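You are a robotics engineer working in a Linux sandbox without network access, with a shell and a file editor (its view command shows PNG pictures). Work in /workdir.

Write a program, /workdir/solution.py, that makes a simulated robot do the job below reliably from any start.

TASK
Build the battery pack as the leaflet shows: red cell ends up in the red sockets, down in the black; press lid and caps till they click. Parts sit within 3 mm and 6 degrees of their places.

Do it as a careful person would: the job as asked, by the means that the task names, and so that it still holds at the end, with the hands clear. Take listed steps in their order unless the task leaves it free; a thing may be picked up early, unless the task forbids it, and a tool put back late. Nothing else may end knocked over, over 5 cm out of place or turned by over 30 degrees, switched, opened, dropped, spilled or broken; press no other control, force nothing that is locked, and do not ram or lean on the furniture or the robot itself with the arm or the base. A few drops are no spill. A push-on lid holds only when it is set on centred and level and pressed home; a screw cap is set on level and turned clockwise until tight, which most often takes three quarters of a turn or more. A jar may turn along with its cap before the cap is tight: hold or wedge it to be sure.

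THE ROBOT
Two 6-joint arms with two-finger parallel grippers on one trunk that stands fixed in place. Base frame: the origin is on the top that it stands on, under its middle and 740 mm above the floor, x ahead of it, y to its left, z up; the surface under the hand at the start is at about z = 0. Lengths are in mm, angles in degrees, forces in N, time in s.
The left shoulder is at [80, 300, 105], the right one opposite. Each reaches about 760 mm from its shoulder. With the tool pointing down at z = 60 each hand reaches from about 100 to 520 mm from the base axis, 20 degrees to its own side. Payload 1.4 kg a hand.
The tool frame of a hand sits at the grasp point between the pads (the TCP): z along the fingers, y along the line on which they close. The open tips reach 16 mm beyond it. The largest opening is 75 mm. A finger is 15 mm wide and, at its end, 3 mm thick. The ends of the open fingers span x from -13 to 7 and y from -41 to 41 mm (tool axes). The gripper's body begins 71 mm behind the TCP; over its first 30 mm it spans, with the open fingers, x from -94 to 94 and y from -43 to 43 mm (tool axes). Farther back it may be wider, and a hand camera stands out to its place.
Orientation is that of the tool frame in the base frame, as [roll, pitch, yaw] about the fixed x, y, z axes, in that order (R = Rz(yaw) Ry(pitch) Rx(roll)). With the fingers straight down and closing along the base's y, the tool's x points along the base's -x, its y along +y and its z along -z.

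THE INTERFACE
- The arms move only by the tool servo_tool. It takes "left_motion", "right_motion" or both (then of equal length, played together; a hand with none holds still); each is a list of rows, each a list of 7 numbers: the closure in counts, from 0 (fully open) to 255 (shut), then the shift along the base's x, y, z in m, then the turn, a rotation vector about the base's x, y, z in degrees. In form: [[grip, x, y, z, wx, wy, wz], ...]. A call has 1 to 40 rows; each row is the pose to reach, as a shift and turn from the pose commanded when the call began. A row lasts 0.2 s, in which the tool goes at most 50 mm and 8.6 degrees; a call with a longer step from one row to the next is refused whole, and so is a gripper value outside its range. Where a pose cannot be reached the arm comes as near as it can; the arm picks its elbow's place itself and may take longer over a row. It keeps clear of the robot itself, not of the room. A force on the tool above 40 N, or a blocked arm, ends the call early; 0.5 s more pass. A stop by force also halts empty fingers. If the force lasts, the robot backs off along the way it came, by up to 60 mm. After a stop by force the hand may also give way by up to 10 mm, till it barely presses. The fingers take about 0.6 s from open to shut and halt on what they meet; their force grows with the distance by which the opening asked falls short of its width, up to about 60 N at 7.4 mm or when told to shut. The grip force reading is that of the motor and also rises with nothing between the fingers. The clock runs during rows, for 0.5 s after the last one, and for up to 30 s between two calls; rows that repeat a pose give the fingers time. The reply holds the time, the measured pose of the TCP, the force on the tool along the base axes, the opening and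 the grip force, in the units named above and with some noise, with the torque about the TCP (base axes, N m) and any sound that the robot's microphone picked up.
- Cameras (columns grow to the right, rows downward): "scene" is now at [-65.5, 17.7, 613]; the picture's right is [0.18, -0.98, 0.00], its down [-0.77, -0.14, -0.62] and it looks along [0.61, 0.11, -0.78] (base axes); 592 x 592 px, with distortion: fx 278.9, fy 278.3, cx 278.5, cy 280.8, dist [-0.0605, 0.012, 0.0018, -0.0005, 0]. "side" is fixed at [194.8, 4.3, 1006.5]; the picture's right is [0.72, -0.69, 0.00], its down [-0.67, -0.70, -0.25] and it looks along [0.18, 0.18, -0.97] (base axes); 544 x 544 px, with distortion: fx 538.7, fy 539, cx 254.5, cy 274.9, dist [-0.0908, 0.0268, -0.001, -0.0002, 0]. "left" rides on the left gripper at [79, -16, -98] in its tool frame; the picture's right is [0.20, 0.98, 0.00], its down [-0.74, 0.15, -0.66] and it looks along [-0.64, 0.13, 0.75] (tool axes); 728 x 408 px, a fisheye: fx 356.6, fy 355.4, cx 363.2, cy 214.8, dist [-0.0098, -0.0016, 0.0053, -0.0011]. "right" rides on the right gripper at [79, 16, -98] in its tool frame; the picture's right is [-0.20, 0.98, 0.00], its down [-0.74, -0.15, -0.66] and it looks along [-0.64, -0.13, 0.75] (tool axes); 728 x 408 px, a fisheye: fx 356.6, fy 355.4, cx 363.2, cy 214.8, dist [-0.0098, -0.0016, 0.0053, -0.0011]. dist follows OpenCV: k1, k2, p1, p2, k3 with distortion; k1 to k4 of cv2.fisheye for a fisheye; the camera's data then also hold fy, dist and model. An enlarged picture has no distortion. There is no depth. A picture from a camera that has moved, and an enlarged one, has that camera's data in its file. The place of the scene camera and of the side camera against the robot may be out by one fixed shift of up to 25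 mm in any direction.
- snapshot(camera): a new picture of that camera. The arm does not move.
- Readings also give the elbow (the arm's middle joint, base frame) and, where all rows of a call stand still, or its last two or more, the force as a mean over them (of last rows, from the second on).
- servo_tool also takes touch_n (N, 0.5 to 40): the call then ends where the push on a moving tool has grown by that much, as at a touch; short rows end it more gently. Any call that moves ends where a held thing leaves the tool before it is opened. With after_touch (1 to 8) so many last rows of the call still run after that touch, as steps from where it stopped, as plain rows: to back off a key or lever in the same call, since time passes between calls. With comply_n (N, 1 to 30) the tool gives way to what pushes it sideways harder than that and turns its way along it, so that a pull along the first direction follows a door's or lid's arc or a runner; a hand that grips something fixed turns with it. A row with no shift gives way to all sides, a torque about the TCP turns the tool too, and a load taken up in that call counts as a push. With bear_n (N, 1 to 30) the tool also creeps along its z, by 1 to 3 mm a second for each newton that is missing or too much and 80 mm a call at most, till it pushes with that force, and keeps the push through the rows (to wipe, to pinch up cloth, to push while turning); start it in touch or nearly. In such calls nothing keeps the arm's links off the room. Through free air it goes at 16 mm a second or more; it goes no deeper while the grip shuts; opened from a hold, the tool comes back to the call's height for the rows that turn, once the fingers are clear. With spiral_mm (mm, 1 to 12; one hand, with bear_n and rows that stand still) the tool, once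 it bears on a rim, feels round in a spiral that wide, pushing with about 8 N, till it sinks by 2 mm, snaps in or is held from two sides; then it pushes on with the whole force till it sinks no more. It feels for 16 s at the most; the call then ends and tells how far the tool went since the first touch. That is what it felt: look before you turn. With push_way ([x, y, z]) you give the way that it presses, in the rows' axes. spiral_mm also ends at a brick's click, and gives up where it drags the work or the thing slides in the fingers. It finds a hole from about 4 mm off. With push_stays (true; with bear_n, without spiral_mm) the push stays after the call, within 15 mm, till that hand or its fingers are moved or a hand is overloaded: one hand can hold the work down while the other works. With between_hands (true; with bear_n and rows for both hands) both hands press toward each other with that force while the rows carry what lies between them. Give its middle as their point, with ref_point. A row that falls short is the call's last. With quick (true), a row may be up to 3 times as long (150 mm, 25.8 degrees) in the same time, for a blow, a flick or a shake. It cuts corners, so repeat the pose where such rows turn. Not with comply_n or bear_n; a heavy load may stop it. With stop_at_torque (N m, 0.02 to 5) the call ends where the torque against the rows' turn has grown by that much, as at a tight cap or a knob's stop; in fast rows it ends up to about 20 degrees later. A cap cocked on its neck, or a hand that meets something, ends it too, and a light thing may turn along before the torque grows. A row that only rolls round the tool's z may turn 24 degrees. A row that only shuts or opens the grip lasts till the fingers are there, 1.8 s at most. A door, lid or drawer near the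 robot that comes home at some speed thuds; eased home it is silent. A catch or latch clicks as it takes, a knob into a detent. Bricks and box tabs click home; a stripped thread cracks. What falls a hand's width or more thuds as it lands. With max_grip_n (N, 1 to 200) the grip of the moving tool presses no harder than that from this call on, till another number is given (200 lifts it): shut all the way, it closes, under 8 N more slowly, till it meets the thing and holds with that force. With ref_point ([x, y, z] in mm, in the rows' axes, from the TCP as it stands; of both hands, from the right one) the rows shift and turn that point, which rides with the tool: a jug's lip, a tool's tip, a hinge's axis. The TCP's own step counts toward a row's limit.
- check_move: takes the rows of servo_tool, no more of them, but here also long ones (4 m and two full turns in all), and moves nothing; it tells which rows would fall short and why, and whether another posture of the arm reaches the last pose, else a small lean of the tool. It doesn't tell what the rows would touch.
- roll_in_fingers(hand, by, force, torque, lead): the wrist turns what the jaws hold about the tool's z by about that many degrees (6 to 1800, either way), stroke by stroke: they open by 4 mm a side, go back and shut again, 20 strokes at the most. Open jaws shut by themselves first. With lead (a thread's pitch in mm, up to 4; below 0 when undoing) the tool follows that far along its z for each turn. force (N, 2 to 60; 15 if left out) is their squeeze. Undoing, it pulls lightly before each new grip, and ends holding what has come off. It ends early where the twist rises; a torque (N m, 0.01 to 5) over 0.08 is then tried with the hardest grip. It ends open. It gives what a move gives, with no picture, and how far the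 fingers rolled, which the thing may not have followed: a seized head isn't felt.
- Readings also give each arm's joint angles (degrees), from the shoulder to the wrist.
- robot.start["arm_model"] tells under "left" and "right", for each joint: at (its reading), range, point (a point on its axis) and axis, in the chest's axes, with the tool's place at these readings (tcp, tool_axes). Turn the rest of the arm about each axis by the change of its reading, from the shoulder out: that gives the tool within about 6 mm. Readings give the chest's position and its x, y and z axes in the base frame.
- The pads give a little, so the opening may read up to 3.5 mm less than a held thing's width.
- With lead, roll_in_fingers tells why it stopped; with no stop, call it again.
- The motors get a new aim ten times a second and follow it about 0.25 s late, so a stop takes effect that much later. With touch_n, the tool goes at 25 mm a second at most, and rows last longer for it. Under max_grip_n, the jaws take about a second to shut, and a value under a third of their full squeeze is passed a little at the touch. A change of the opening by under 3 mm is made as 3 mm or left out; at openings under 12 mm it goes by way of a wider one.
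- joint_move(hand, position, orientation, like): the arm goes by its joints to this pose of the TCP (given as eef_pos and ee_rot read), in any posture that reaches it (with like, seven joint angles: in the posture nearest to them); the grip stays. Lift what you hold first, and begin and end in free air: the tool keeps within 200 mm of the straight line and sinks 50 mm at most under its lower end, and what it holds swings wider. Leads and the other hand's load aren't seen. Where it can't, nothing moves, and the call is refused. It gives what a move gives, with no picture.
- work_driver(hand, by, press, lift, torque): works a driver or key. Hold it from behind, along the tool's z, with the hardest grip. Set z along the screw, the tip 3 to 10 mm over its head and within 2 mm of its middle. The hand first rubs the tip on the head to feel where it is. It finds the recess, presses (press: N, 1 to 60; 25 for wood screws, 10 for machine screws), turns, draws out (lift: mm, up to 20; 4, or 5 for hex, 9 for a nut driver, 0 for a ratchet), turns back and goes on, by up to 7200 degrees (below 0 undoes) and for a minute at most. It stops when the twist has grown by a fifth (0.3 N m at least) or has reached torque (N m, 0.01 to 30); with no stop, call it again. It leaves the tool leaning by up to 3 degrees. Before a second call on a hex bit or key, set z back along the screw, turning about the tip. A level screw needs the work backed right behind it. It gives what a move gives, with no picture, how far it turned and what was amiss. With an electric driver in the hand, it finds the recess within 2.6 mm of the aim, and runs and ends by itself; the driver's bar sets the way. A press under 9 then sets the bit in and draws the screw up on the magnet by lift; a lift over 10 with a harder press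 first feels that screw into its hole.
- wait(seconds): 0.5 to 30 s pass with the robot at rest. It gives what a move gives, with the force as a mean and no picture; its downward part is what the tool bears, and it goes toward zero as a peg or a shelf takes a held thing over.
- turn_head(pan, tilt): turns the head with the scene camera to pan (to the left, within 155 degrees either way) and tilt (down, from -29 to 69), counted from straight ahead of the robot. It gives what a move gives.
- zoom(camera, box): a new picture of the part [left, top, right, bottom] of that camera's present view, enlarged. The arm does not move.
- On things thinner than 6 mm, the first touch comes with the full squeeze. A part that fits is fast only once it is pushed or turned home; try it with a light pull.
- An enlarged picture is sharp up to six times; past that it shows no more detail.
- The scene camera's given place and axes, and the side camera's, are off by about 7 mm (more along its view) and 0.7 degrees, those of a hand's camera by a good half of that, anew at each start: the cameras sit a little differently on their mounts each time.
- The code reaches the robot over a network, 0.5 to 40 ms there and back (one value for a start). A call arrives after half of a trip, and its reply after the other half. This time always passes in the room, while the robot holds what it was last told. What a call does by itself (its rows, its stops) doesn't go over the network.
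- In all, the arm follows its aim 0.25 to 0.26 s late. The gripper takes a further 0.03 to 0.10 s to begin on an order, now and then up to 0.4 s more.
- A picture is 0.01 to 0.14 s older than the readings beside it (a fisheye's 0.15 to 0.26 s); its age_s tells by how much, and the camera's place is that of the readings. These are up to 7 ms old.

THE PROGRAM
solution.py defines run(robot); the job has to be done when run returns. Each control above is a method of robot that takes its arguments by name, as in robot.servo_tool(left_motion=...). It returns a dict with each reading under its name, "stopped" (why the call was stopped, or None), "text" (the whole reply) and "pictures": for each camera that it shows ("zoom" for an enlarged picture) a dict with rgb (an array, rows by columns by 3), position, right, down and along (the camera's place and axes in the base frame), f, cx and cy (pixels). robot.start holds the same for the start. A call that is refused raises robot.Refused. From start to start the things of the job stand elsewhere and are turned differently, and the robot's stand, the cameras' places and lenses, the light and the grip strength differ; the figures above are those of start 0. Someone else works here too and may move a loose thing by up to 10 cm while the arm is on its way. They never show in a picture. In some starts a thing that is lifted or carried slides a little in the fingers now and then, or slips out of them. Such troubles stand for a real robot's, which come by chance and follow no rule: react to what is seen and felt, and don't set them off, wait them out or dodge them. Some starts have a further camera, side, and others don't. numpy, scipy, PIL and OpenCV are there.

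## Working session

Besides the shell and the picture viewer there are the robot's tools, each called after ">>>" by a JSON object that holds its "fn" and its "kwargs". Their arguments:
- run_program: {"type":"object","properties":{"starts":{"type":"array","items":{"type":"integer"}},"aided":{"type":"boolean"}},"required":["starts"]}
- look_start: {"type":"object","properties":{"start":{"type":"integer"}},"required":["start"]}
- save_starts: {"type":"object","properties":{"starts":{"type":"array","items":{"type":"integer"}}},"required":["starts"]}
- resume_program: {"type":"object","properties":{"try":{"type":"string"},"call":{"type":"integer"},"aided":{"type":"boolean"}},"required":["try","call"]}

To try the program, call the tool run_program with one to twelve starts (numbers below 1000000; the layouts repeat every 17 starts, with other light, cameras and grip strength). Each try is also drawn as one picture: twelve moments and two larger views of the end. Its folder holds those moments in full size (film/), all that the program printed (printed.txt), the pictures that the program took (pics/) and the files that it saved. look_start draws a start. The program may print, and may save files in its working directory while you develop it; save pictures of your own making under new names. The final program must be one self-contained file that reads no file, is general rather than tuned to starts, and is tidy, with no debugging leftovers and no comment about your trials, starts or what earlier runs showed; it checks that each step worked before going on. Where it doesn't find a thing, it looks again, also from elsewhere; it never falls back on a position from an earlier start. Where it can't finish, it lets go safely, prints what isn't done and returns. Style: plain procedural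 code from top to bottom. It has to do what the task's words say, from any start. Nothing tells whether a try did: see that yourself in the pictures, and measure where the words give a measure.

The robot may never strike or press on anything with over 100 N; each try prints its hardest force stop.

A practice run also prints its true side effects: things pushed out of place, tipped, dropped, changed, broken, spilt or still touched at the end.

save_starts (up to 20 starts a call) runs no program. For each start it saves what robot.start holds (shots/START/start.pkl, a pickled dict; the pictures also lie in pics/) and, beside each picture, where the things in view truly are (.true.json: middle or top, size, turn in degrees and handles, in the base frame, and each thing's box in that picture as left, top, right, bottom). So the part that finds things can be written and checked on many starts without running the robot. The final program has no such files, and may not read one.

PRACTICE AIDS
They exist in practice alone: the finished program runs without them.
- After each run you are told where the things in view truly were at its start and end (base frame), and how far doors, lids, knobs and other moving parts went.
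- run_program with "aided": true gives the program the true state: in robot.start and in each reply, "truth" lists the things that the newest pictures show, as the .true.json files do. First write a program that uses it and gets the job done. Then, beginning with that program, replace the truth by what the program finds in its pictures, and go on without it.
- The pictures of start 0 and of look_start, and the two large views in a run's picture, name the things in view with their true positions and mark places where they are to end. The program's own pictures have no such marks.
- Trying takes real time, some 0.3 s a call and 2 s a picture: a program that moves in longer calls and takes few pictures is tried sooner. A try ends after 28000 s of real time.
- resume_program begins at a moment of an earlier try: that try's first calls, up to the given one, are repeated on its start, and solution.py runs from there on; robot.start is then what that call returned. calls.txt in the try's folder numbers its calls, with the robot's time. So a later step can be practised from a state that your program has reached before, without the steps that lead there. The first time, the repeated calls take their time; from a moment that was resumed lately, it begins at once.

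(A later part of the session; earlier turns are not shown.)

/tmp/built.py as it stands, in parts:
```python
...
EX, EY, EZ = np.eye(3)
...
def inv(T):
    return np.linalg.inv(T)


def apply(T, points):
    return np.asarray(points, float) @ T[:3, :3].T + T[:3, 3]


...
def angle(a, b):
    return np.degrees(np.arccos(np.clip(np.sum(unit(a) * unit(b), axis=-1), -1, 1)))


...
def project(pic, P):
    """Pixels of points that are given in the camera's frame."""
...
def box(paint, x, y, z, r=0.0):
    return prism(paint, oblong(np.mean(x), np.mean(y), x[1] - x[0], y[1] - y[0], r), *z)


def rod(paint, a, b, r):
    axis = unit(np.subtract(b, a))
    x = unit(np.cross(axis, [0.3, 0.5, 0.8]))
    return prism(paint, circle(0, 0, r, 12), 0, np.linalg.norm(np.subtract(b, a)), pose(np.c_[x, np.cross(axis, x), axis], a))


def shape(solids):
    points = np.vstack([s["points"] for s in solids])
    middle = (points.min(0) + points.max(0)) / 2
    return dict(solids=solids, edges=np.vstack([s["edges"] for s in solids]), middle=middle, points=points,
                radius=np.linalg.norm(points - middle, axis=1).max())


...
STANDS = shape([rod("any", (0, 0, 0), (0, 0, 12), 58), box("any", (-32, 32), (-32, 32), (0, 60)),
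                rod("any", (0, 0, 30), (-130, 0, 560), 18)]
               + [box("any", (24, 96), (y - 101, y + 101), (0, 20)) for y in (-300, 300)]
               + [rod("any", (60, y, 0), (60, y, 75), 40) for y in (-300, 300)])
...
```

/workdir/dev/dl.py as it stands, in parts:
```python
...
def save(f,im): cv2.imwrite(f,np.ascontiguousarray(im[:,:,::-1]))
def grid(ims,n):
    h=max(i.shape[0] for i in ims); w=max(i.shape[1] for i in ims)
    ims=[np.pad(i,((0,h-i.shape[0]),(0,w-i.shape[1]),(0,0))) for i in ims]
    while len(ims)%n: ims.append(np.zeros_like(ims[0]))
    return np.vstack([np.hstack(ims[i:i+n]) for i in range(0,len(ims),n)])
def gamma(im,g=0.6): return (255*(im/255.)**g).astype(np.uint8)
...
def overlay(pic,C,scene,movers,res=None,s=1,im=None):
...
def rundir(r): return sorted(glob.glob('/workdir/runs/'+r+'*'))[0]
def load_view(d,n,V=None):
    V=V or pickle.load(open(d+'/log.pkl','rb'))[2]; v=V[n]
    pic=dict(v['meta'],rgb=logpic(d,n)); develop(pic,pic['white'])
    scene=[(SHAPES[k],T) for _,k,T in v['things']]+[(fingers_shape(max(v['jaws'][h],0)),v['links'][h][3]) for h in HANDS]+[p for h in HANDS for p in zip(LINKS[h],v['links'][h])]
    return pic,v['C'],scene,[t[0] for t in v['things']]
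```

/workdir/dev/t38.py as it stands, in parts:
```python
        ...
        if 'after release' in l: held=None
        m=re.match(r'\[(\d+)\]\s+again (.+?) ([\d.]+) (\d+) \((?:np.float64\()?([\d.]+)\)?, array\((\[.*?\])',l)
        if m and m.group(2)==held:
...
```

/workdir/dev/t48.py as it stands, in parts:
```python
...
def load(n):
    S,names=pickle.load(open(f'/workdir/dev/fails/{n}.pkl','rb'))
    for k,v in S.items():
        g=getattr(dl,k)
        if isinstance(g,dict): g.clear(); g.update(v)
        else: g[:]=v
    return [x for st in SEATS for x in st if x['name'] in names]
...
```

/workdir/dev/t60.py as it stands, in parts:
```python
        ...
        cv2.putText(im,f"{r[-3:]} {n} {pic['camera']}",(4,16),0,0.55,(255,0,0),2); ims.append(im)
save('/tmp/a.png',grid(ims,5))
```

```bash
cd /workdir/dev; awk '{ if (match($0,/^\[[0-9]+\]/)) n=substr($0,2,RLENGTH-2)+0; if (n>=912 && n<=1075) print }' ../runs/047_start618/trace.txt | grep -E "adopt|MOVE|sight black|forget|survey|peeked|inspected|force|not " | sed -E 's/np.float64//g; s/array//g; s/ +/ /g' | cut -c1-190 | head -50; sed -n 140,172p p2_shapes.py; cat p7_room.py | sed -n 1,110p
```

```text
[912] forget black_cap [255.62 32.06 28.54]
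[938] adopt black_cap [ 45.78 -34.91 9.05] 0.7 24 None
[938] survey {}
[938] peeked {}
[941] sight black_cap share 0.65 count 25 surprise 1 spread 5.9 [ 1.1 -0.49 1.59 0.77 0.18 -0. ]
[941] inspected black_cap left True
[941] MOVE left black_cap None [ 46.78 -34.85 11. ] slide [19. 32.91 0. ] tilt 60
[944] sight black_cap share 0.20 count 24 surprise 2 spread 3.4 [-2.57 0.04 -0.07 0.03 -0.17 0. ]
[945] sight black_cap share 0.65 count 20 surprise 0 spread 5.9 [-0.49 -0.13 1.56 0.39 0.14 -0. ]
[946] not seen or not workable black_cap False True 4.994373014323086 0.044649242882429274
[947] MOVE left black_cap None [ 46.73 -34.9 11. ] slide [19. 32.91 0. ] tilt 60
[949] sight black_cap share 0.16 count 25 surprise 3 spread 3.4 [-2.62 -1.02 0.61 0.01 -0.2 -0. ]
[951] sight black_cap share 0.14 count 44 surprise 58 spread 3.2 [13.43 -0.98 3.73 -0.26 -0.22 -0. ]
[953] sight black_cap share 0.01 count 21 surprise 1 spread 3.2 [ 0.3 2.16 -0.85 0.05 0.07 -0. ]
[955] MOVE left black_cap None [ 46.73 -34.9 11. ] slide [19. 32.91 0. ] tilt 60
[957] sight black_cap share 0.29 count 26 surprise 0 spread 3.4 [ 0.96 0.5 -0.27 0.03 -0.05 -0. ]
[960] not seen or not workable black_cap False True 5.0 4.892294229126727e-15
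[961] MOVE left black_cap None [ 46.73 -34.9 11. ] slide [19. 32.91 0. ] tilt 60
[963] sight black_cap share 0.21 count 30 surprise 4 spread 3.4 [ 2.6 2.28 -0.73 0.14 -0.55 -0. ]
[964] drive left rows 4 off [-0.03 0.42 0.64] [ 8.12 12.69 9.97] F [ 1. -1.5 0.5] w 0.0 stopped in row 3 (left hand): the force on the tool passed its limit at 40 N (the readings are from af
[964] not seen or not workable black_cap False True 5.0 4.892294229126727e-15
[965] MOVE left black_cap None [ 46.73 -34.9 11. ] slide [19. 32.91 0. ] tilt 60
[967] sight black_cap share 0.19 count 24 surprise 0 spread 3.4 [-0.86 -0.04 -0.25 0.01 -0. 0. ]
[968] not seen or not workable black_cap False True 5.0 4.892294229126727e-15
[969] MOVE left black_cap None [ 46.73 -34.9 11. ] slide [19. 32.91 0. ] tilt 60
[971] sight black_cap share 0.32 count 25 surprise 1 spread 3.4 [-1.87 -0.29 0.34 0.07 -0.47 -0. ]
[973] sight black_cap share 0.16 count 45 surprise 54 spread 3.3 [12.78 -2.75 3.88 -0.21 -0.37 -0. ]
[974] not seen or not workable black_cap False True 5.0 4.892294229126727e-15
[975] MOVE left black_cap None [ 46.73 -34.9 11. ] slide [19. 32.91 0. ] tilt 60
[977] sight black_cap share 0.22 count 27 surprise 0 spread 3.4 [-0.31 -0.56 0.26 0.03 -0.25 0. ]
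[978] drive left rows 4 off [-1.7 1.36 -0.35] [ 4.93 7.83 10.83] F [ 2.2 -3.2 0. ] w 0.0 stopped in row 3 (left hand): the force on the tool passed its limit at 40 N (the readings are from a
[978] not seen or not workable black_cap False True 5.0 4.892294229126727e-15
[979] MOVE left black_cap None [ 46.73 -34.9 11. ] slide [19. 32.91 0. ] tilt 60
[981] sight black_cap share 0.27 count 27 surprise 2 spread 3.4 [-2.22 -1.19 0.59 0.06 -0.54 -0. ]
[983] sight black_cap share 0.15 count 46 surprise 60 spread 3.3 [14.04 0.94 2.74 -0.25 -0.16 -0. ]
[985] sight black_cap share 0.02 count 17 surprise 6 spread 3.2 [ 0.16 4.32 -1.66 0.11 0.14 -0. ]
[987] MOVE left black_cap None [ 46.73 -34.9 11. ] slide [19. 32.91 0. ] tilt 60
[989] sight black_cap share 0.16 count 22 surprise 7 spread 3.3 [-4.5 -0.68 0.45 -0.06 0.21 -0. ]
[990] not seen or not workable black_cap False True 5.000850796911384 8.137012030835285e-05
[991] MOVE left black_cap None [ 46.79 -34.97 11. ] slide [19. 32.91 0. ] tilt 60
[993] sight black_cap share 0.21 count 22 surprise 4 spread 3.2 [-3.29 -0.54 0.07 0.05 -0.25 -0. ]
[994] not seen or not workable black_cap False True 5.0 2.1409763922230276e-15
[995] MOVE left black_cap None [ 46.79 -34.97 11. ] slide [19. 32.91 0. ] tilt 60
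[997] sight black_cap share 0.22 count 23 surprise 2 spread 3.2 [-2.5 0.07 -0.18 0.03 -0.12 0. ]
[999] sight black_cap share 0.21 count 47 surprise 62 spread 3.1 [12.23 -4.29 3.83 -0.39 -0.08 -0. ]
[1001] sight black_cap share 0.02 count 17 surprise 4 spread 3.0 [ 2.4 2.65 -0.49 0.01 0.09 -0. ]
[1003] MOVE left black_cap None [ 46.79 -34.97 11. ] slide [19. 32.91 0. ] tilt 60
[1005] sight black_cap share 0.31 count 22 surprise 7 spread 3.3 [-4.71 -1.21 0.34 -0.04 0.18 -0. ]
[1007] sight black_cap share 0.13 count 44 surprise 55 spread 3.2 [11.92 -3.28 4.04 -0.26 -0.09 -0. ]
[1008] not seen or not workable black_cap False True 5.0 2.1409763922230276e-15
    leaflet=leaflet_shape(), holder=holder_shape(), cell=cell_shape(), bridge=bridge_shape(), board=board_shape(),
    lid=lid_shape(), red_cap=cap_shape("red"), black_cap=cap_shape("black"),
    stand=shape([prism("wood", oblong(0, 0, 50, 70, 2), 0, 20), mark("black", oblong(0, 0, 3.8, 46.7), 20.02)]),
    rack=shape([prism("wood", oblong(0, 0, 152, 84, 4), 0, 22)] + [mark("any", circle(x, y, 10), 22.02) for x, y in RACK_HOLES]))
FINGER = ((16, -6.2, 3.17), (-10.4, -29.7, 7.67), (-53.8, -68.5, 25.4), (-71, -95, 25.4))  # z, x of the heel, y of the back


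def fingers_shape(opening):
    """In the tool frame."""
    s = []
    for side in (-1, 1):
        rings = [[[x, side * (opening / 2 + y), z] for x in (heel, 6.5) for y in (0.09 + 0.048 * (16 - z), outer)]
                 for z, heel, outer in FINGER]
        s += [solid("grip", a + b) for a, b in zip(rings, rings[1:])]
    return shape(s + [box("any", (-96, 8), (-max(opening / 2 + 27, 45), max(opening / 2 + 27, 45)), (-95, -64))])


def link_shapes(hand):
    """Upper arm, forearm, wrist and the gripper without its fingers."""
    y = 17 * SIGN[hand]
    return [shape([rod("any", (0, -46, 0), (0, 46, 0), 36), box("any", (-28, 28), (-32, 32), (20, 290), 8)]),
            shape([box("any", (-90, 32), (-50, 50), (-32, 70), 8), box("any", (-88, -32), (-32, 32), (60, 220), 8),
                   rod("any", (-60, -45, 245), (-60, 45, 245), 33)]),
            shape([box("any", (-92, 34), (-32, 32), (20, 106), 8)]),
            shape([rod("any", (-44, 0, -150), (-44, 0, -95), 32), box("any", (-98, -70), (-22, 22), (-126, -95)),
                   box("any", (84, 102), (y - 14, y + 14), (-124, -102)), rod("any", (-18, 0, -126), (85, y, -115), 7)])]


LINKS = {hand: link_shapes(hand) for hand in HANDS}
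STANDS = shape([rod("any", (0, 0, 0), (0, 0, 12), 58), box("any", (-32, 32), (-32, 32), (0, 60)),
                rod("any", (0, 0, 30), (-130, 0, 560), 18)]
               + [box("any", (24, 96), (y - 101, y + 101), (0, 20)) for y in (-300, 300)]
               + [rod("any", (60, y, 0), (60, y, 75), 40) for y in (-300, 300)])


# ---------------------------------------------------------------- keeping clear: balls on the arm against solids

FAR = 60.0
WALL = shape([box("any", (-WALL_BEHIND - 200, -WALL_BEHIND), (-1200, 1200), (0, 1000)),
              box("any", (-WALL_BEHIND, 30), (-1200, 1200), (690, 1000))])


def balls_along(a, b, radius, count):
    return np.c_[np.linspace(a, b, count), np.full(count, float(radius))]


def finger_balls():
    """For the finger on the +y side, with its pad at y = 0. The farther from the tip, the more margin they have."""
    heights, heels, outers = np.array(FINGER)[::-1].T
    balls, z = [], 14.6
    while z > -66:
        heel, inner, outer = np.interp(z, heights, heels), 0.09 + 0.048 * (16 - z), np.interp(z, heights, outers)
        r = (outer - inner) / 2
        y, pitch = inner + r, max(1.7 * r, 3.6)
        count = int((6.5 - heel - 2 * r) / pitch) + 2
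        balls.append(balls_along((heel + r, y, z), (6.5 - r, y, z), 1.1 * r + 0.02 * (16 - z), count))
        z -= pitch
    return np.vstack(balls)


FINGER_BALLS = finger_balls()
ARM_BALLS = (balls_along((0, 0, 120), (0, 0, 264), 55, 4),
             np.vstack([balls_along((-10, 0, 10), (-55, 0, 45), 70, 2), balls_along((-60, 0, 100), (-60, 0, 245), 56, 4)]),
             np.vstack([balls_along((-62, 0, z), (5, 0, z), 48, 3) for z in (45, 80)]))


def gripper_balls(hand, opening):
    y = 17 * SIGN[hand]
    return np.vstack([balls_along((x, -max(opening / 2 + 14, 33), -82), (x, max(opening / 2 + 14, 33), -82), 19, 5)
                      for x in (-83, -57, -31, -5)]
                     + [balls_along((x, -opening / 2 - 14, -61), (x, opening / 2 + 14, -61), 12, 5) for x in (-86, -68)]
                     + [balls_along((-44, 0, -112), (-44, 0, -140), 40, 2), balls_along((-84, -10, -112), (-84, 10, -112), 21, 2),
                        balls_along((5, 0, -124), (70, y, -116), 13, 5), [[87, y, -108, 20]]])


def hand_balls(hand, opening):
    finger = FINGER_BALLS + [0, opening / 2, 0, 0]
    return np.vstack([finger, finger * [1, -1, 1, 1], gripper_balls(hand, opening)])


def main_faces(s):
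    """Fourteen faces that enclose a solid, each as unlike the earlier ones as can be."""
    if "main" not in s:
        flatness = np.sum(np.abs(s["points"] @ s["faces"][:, :3].T + s["faces"][:, 3]) < 1e-3, 0)
        size = np.array([np.ptp(s["points"][np.abs(s["points"] @ f[:3] + f[3]) < 1e-3], axis=0).sum() for f in s["faces"]])
        chosen = [int(np.argmax(size * flatness))]
        while len(chosen) < 14:
            unlike = np.clip(1 - (s["faces"][:, :3] @ s["faces"][chosen, :3].T).max(1), 0, 0.25)
            chosen.append(int(np.argmax(unlike * size)))
        s["main"] = s["faces"][chosen]
    return s["main"]


def packed(scene):
    solids = [(s, T, inv(T)) for form, T in scene for s in form["solids"] if not s["mark"]]
    return dict(faces=np.array([main_faces(s) @ back for s, _, back in solids], np.float32),
                middles=np.array([apply(T, s["middle"]) for s, T, _ in solids], np.float32),
                radii=np.array([s["radius"] for s, _, _ in solids], np.float32))


def distances(points, radii, solids, far=FAR):
    """For each group of balls (first axis): the least distance to the solids, up to far."""
    flat_points = points.reshape(-1, 3).astype(np.float32)
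    out = np.full(len(flat_points), far, np.float32)
    radii = np.broadcast_to(radii, points.shape[:-1]).ravel()
    if len(flat_points):
        low, high = flat_points.min(0), flat_points.max(0)
        reach = solids["radii"] + radii.max() + far
        near = np.linalg.norm(np.clip(solids["middles"], low, high) - solids["middles"], axis=1) < reach
        squares = np.einsum("ij,ij->i", flat_points, flat_points)
        for faces, middle, radius in zip(solids["faces"][near], solids["middles"][near], solids["radii"][near]):
            k = np.flatnonzero(squares - flat_points @ (2 * middle) + middle @ middle < (radii + (radius + far)) ** 2)
            out[k] = np.minimum(out[k], (faces[:, :3] @ flat_points[k].T + faces[:, 3:]).max(0) - radii[k])
    return out.reshape(len(points), -1).min(1, initial=far)


def standing(without=()):
    """All that stands on the bench or behind it, bar the arms."""
    parts = [part for part, t in zip(whole_scene(), THINGS) if t["on"] not in HANDS and t["name"] not in without]
    return parts + [(STANDS, UP)] + ([(WALL, place_of(named("leaflet")))] if named("leaflet") else [])


def obstacles(hand, without=()):
    """All that a hand has to keep clear of while the other is parked, bar the bench top and its own arm."""
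    other = HANDS[1 - HANDS.index(hand)]
    parked = frames_at(other, ARMS[other]["park"])
    return packed(standing(without) + list(zip(LINKS[other], parked)) + [(fingers_of(other), parked[3])])


OWN_LINKS = [packed([(form, np.eye(4))]) for form in LINKS["left"][:2]]


def carried(T, points):
    T = T.astype(np.float32)
    return points[:, :3].astype(np.float32) @ T[:, :3, :3].transpose(0, 2, 1) + T[:, None, :3, 3]


def rough_errors(hand):
    e = ERROR[hand]
    return (shift(*FOOT[hand]) @ twist(e[:6]) @ shift(*-FOOT[hand]),
            e[6:12] + e[12:18] * joint_axes(hand, backward(hand, ARMS[hand]["read"])[0])[1])
```

```bash
cd /workdir/dev; cat > /tmp/v.py <<'E'
import sys; sys.path.insert(0,'/workdir/dev')
from dl import *
d=rundir('047_start618'); ims=[]
for n in (938,941,951,953):
    pic,C,scene,names=load_view(d,n)
    im=overlay(pic,C,scene,[names.index('black_cap'),len(scene)-1]); ims.append(cv2.resize(im,None,fx=700/im.shape[1],fy=700/im.shape[1]))
save('/tmp/a.png',grid(ims,2))
E
OMP_NUM_THREADS=1 python /tmp/v.py; sed -n 110,192p p7_room.py
```

```text
def postures(hand, T):
    """Joint readings, near enough for planning, at which the tool is truly at T, and the room left in the joints."""
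    foot, offsets = rough_errors(hand)
    return backward(hand, inv(foot) @ T, offsets)


def frames_at(hand, Q):
    foot, offsets = rough_errors(hand)
    return foot @ links(hand, Q + offsets)


def clearance(hand, Q, balls, solids, far=FAR):
    """For many postures: the least distance to anything, and the height of the hand's lowest point."""
    F = frames_at(hand, Q)
    points = np.concatenate([carried(F[:, i], b) for i, b in enumerate(ARM_BALLS + (balls,))], 1)
    radii = np.concatenate([b[:, 3] for b in ARM_BALLS + (balls,)]).astype(np.float32)
    height = (points[..., 2] - radii).min(1)
    clear = np.minimum(distances(points, radii, solids, far), height)
    bulky = balls[balls[:, 3] > 8]
    for i, link in enumerate(OWN_LINKS):
        own = distances(carried(inv(F[:, i]) @ F[:, 3], bulky), bulky[:, 3], link, 12.0) - 4
        clear = np.minimum(clear, np.where(own < 8, own, far))
    return clear, height


def held_by(hand):
    return next((thing for thing in THINGS if thing["on"] == hand), None)


def loaded_balls(hand, opening):
    balls, thing = hand_balls(hand, opening), held_by(hand)
    if thing:
        points = np.vstack([SKINS[thing["kind"]]["points"][:70], SHAPES[thing["kind"]]["points"][::5]])
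        balls = np.vstack([balls, np.c_[apply(thing["T"], points), np.ones(len(points))]])
    return balls


def resampled(way, count):
    lengths = np.r_[0, np.cumsum(np.abs(np.diff(way, axis=0) * [1, 1, 0.8, 0.5, 0.5, 0.3]).max(1) + 1e-6)]
    at = np.linspace(0, 1, count)
    at = 0.5 * at + 0.25 * (1 - np.cos(np.pi * at))
    return np.array([np.interp(at * lengths[-1], lengths, joint) for joint in way.T]).T, lengths[-1]


def route(hand, goal, opening):
    """Postures by way of which the arm gets to a posture: high over the work and well clear of all. None if there are none."""
    rng, here = np.random.default_rng(0), backward(hand, ARMS[hand]["read"])[0]
    balls, solids = loaded_balls(hand, opening), obstacles(hand)
    end_clear, end_height = clearance(hand, np.array([here, goal]), balls, solids)
    ends = frames_at(hand, np.array([here, goal]))[:, 3]
    low, high = LIMITS[hand][0] + 4, LIMITS[hand][1] - 4
    low[2] = 30

    def price(way):
        Q, length = resampled(way, int(np.clip(resampled(way, 2)[1] / 2.5, 8, 45)))
        clear, height = clearance(hand, Q, balls, solids, 40.0)
        T = frames_at(hand, Q)[:, 3]
        away = np.array([np.linalg.norm(T[:, :2, 3] - E[:2, 3], axis=1) + angle(T[:, :3, 1], E[:3, 1]) for E in ends]).T
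        must = np.minimum(12, (end_clear + 0.25 * away).min(1) - 1.5)
        near = np.maximum(np.minimum(40, (end_clear + 0.8 * away).min(1)) - clear, 0)
        low_down = np.maximum(np.minimum(110, (end_height + 1.2 * away).min(1)) - height, 0)
        faults = near.max() + near.mean() + 0.5 * low_down.max() + 20 * np.maximum(must - clear, 0).sum()
        faults += 300 * np.any(clear < must) + 1e3 * np.any(clear < np.minimum(must, 7))
        return faults + 0.15 * length + 0.03 * np.maximum(height - 160, 0).max(), faults

    best = np.array([here, goal])
    cost, faults = price(best)
    for attempt in range(400):
        if faults < (6 if attempt < 25 else 20 if attempt < 70 else 300):
            break
        if attempt % 2 and len(best) > 2:
            vias = best[1:-1] + rng.normal(size=(len(best) - 2, 6)) * rng.uniform(2, 10)
        else:
            lift = rng.normal([0, -18, 0, 0, 0, 0], np.array([3, 9, 12, 10, 6, 3]) * (1 + attempt / 60))
            share = np.array([[rng.uniform(0, 0.25)], [rng.uniform(0.75, 1)]])
            vias = here + share * (goal - here) + lift * rng.uniform(0.5, 1.2, (2, 1))
        way = np.vstack([here, np.clip(vias, low, high), goal])
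        new_cost, new_faults = price(way)
        if new_cost < cost:
            best, cost, faults = way, new_cost, new_faults
    trace("route", hand, "attempts", attempt, "faults", round(float(faults)), "ends", end_clear)
    return best if faults < 1e3 else None
```

View /tmp/a.png

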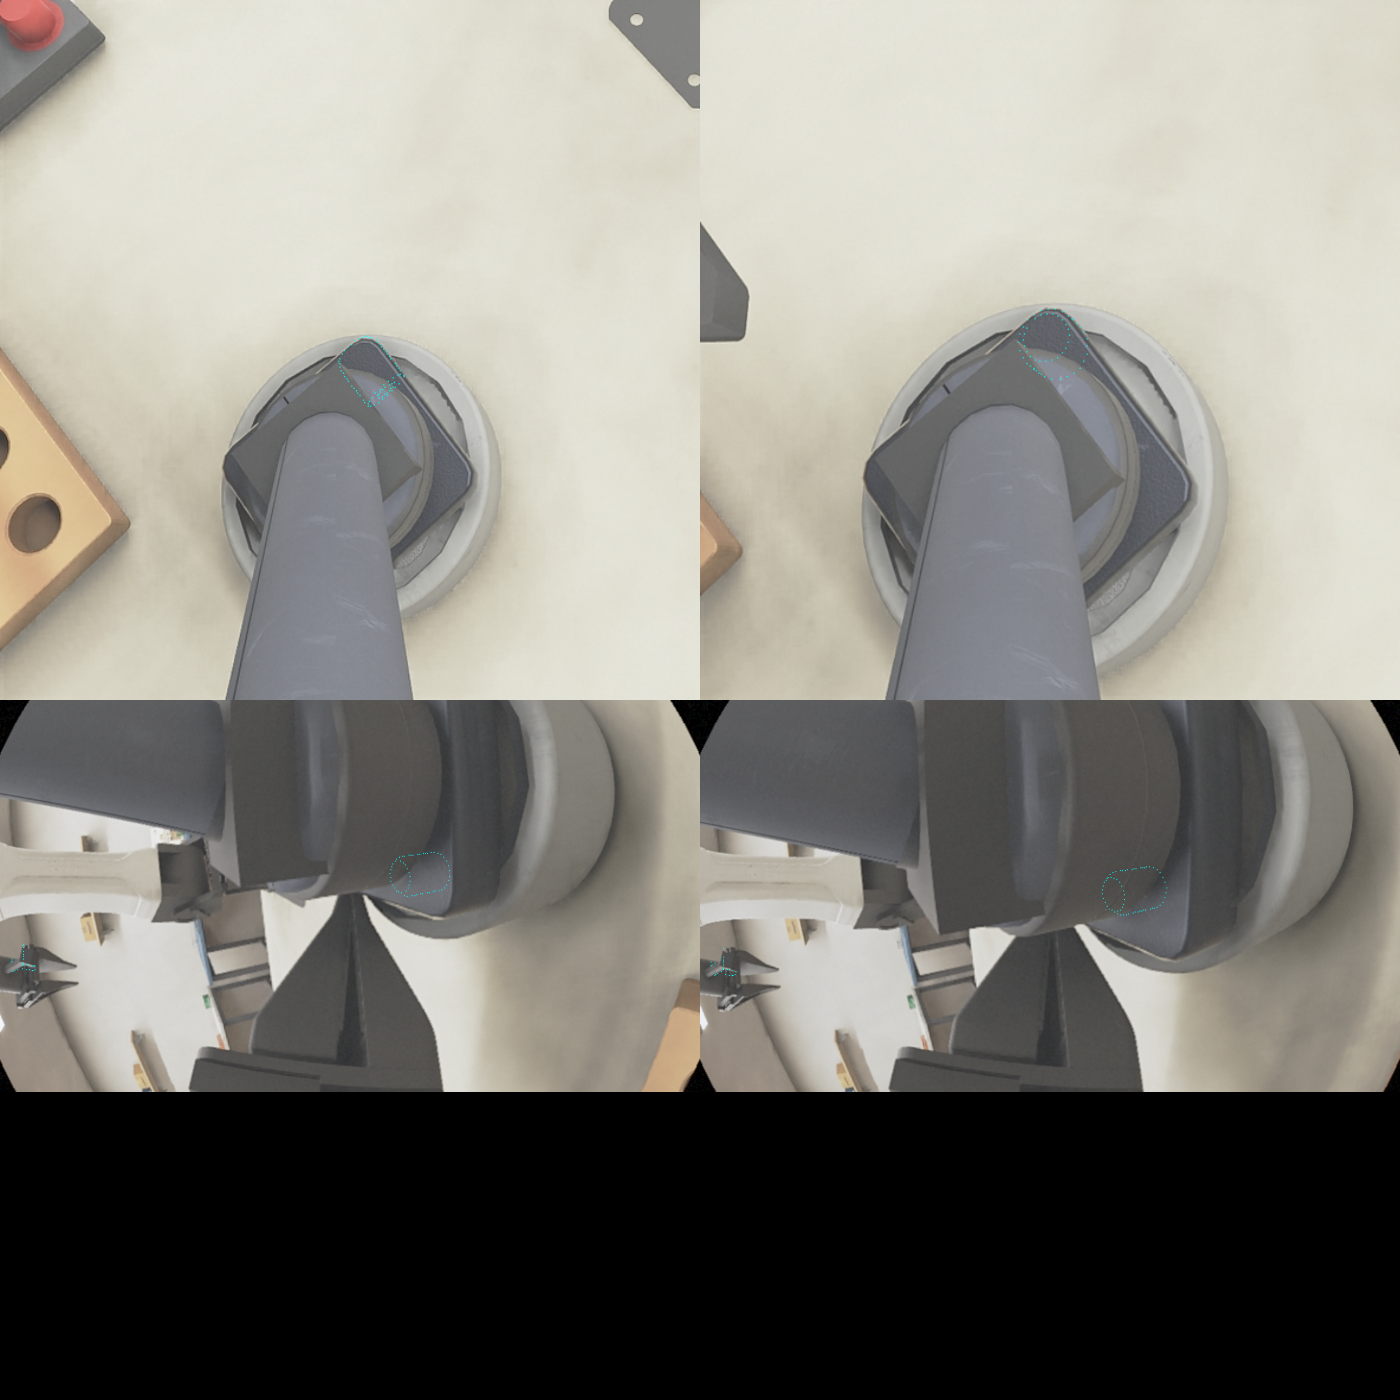

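```bash
cd /workdir/dev; cat > t62.py <<'E'
# t62.py : the stands' model drawn over views that show them
from dl import *
def wire(pic,C,form,im,s,col=(0,255,255)):
    e=np.vstack([x['edges'][:,:3] for x in form['solids']]); P=apply(inv(C),e); k=P[:,2]>5
    for u in project(pic,P[k]):
        x,y=np.round(u*s).astype(int)
        if 0<=x<im.shape[1] and 0<=y<im.shape[0]: im[y,x]=col
if __name__=='__main__':
  d=rundir('047_start618'); V=pickle.load(open(d+'/log.pkl','rb'))[2]; c=[]
  target=np.array([float(x) for x in sys.argv[1].split(',')])
  for n,v in V.items():
    if v['meta']['camera']=='scene': continue
    P=apply(inv(v['C']),target); 
    if P[2]>0 and angle(P,EZ)<28: c.append((n,round(np.linalg.norm(P)),v['C'][:3,3].round()))
  for x in c: print(*x)
E
OMP_NUM_THREADS=1 python t62.py 0,0,50 | head -40
```

```text
222 249 [  50. -201.  187.]
224 237 [  50. -200.  167.]
226 227 [  50. -195.  154.]
951 105 [ 22.  81. 112.]
953 92 [ 17.  70. 107.]
959 105 [ 22.  83. 111.]
973 104 [ 21.  81. 113.]
985 90 [ 17.  68. 106.]
989 139 [ 33. 110. 128.]
999 103 [ 22.  79. 113.]
1001 89 [ 15.  66. 107.]
1007 108 [ 24.  84. 113.]
1017 106 [ 22.  82. 113.]
```

```bash
cd /workdir/dev; cat > /tmp/v.py <<'E'
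import sys; sys.path.insert(0,'/workdir/dev')
from dl import *
from t62 import wire
d=rundir('047_start618'); ims=[]
F=shape([rod("any",(0,0,0),(0,0,50),52),box("any",(-37,37),(-37,37),(50,70)),rod("any",(0,0,70),(0,0,100),35),box("any",(-25,25),(-25,25),(100,120))])
for n in (938,222,951,989):
    pic,C,scene,names=load_view(d,n); s=1.1 if pic['camera']!='scene' else 1
    im=cv2.resize(gamma(pic['rgb']),None,fx=s,fy=s); wire(pic,C,F,im,s); wire(pic,C,STANDS,im,s,(255,0,0)); ims.append(im[:520] if n!=938 else im[im.shape[0]-450:]); print(n,im.shape,C[:3,3])
save('/tmp/a.png',grid(ims,2))
E
OMP_NUM_THREADS=1 python /tmp/v.py
```

```text
938 (592, 592, 3) [-95.69 -61.37 592.04]
222 (449, 801, 3) [  49.96 -201.33  187.14]
951 (449, 801, 3) [ 22.05  81.44 112.34]
989 (449, 801, 3) [ 32.58 109.99 127.62]
```

View /tmp/a.png

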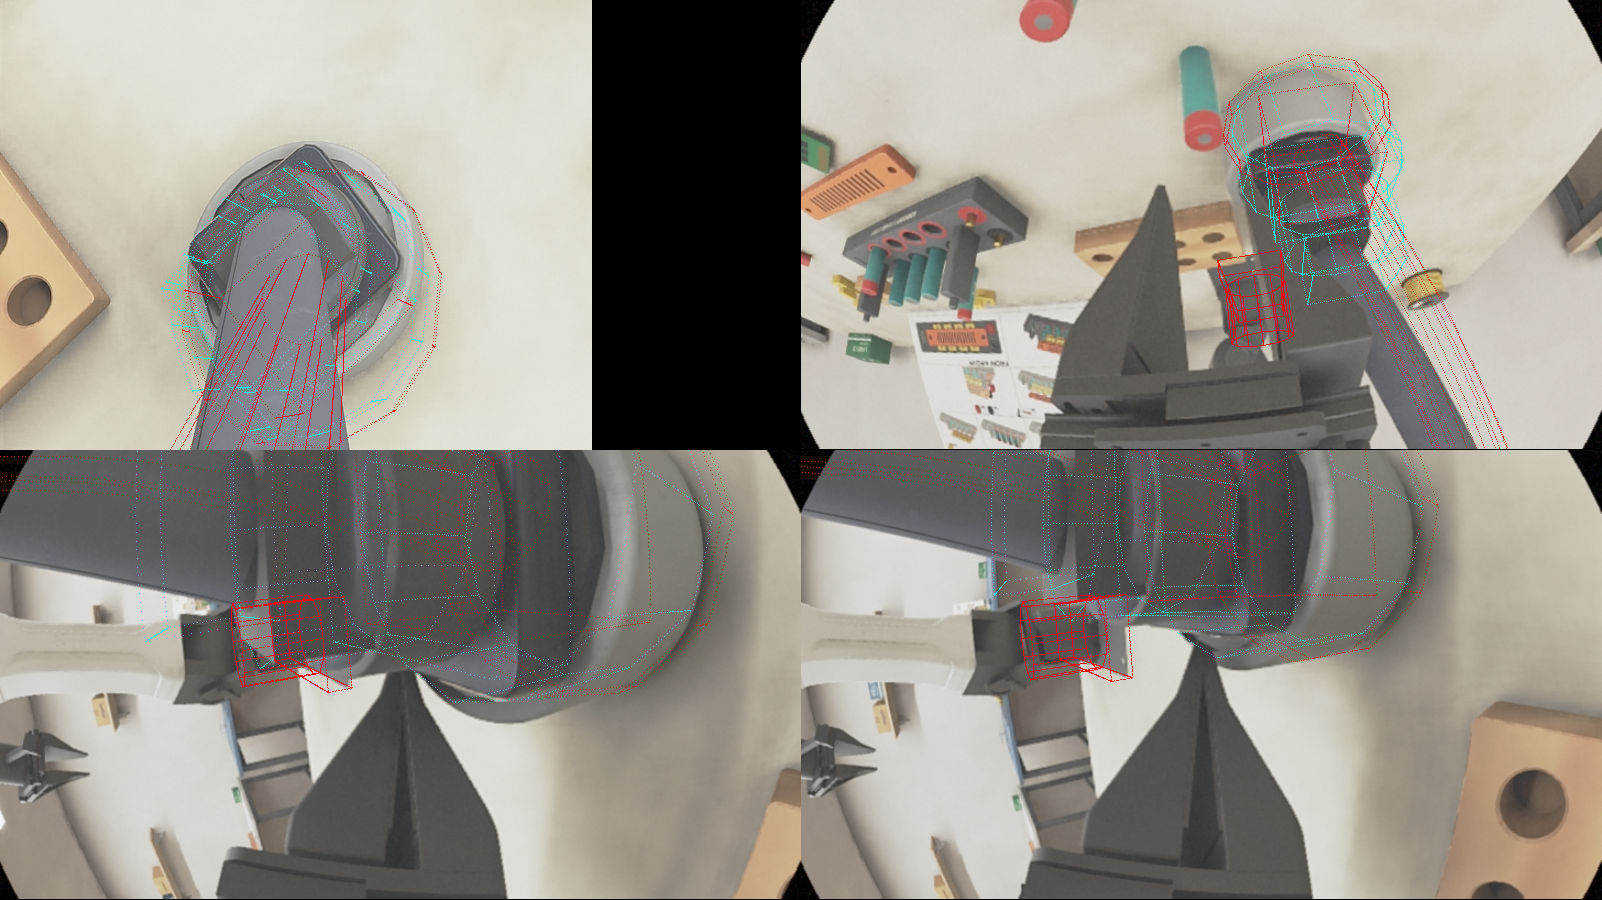

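```bash
cd /workdir/dev; cat > /tmp/f.py <<'E'
import sys; sys.path.insert(0,'/workdir/dev')
from dl import *
c=[]
for d in sorted(glob.glob('/workdir/runs/04[157]_*')):
    if not os.path.exists(d+'/log.pkl'): continue
    V=pickle.load(open(d+'/log.pkl','rb'))[2]
    for n,v in V.items():
        if v['meta']['camera']=='scene' or n<150: continue
        P=apply(inv(v['C']),np.array([0,0,60.])); px=project(v['meta'],P)
        if P[2]>0 and 110<px[0]<620 and 50<px[1]<250 and np.linalg.norm(P)<480: c.append((os.path.basename(d),n,np.linalg.norm(P),v['C'][:3,3]))
ch=[min(c,key=lambda x:abs(x[2]-250))]
while len(ch)<6: ch.append(max(c,key=lambda x:min(angle(x[3],y[3]) for y in ch)))
pickle.dump(ch,open('/tmp/ch.pkl','wb')); print(len(c)); [print(x) for x in ch]
E
OMP_NUM_THREADS=1 python /tmp/f.py; cat > /tmp/v.py <<'E'
import sys; sys.path.insert(0,'/workdir/dev')
from dl import *
from t62 import wire
ims=[]
F=eval(sys.argv[1])
for r,n,_,_ in pickle.load(open('/tmp/ch.pkl','rb')):
    pic,C,scene,names=load_view(rundir(r),n); s=1.1
    im=cv2.resize(gamma(pic['rgb']),None,fx=s,fy=s); wire(pic,C,F,im,s); ims.append(im)
save('/tmp/a.png',grid(ims,2))
E
OMP_NUM_THREADS=1 python /tmp/v.py 'shape([lathe("any",[(54,0),(54,58),(36,120)]),rod("any",(0,0,110),(-115,0,560),21)])'
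```

```text
52
('045_start609', 728, np.float64(251.89582619690427), array([219.41, 121.73,  82.18]))
('045_start601', 270, np.float64(214.27375077067384), array([  45.33, -189.96,  148.18]))
('045_start606', 501, np.float64(468.92954296057303), array([ 419.27, -209.69,   71.68]))
('047_start618', 1001, np.float64(82.58963429399513), array([ 14.86,  66.44, 106.75]))
('045_start605', 389, np.float64(379.2474243187292), array([ 235.1 , -290.87,  122.85]))
('047_start624', 560, np.float64(296.963924220436), array([280.66,  90.15,  24.06]))
```

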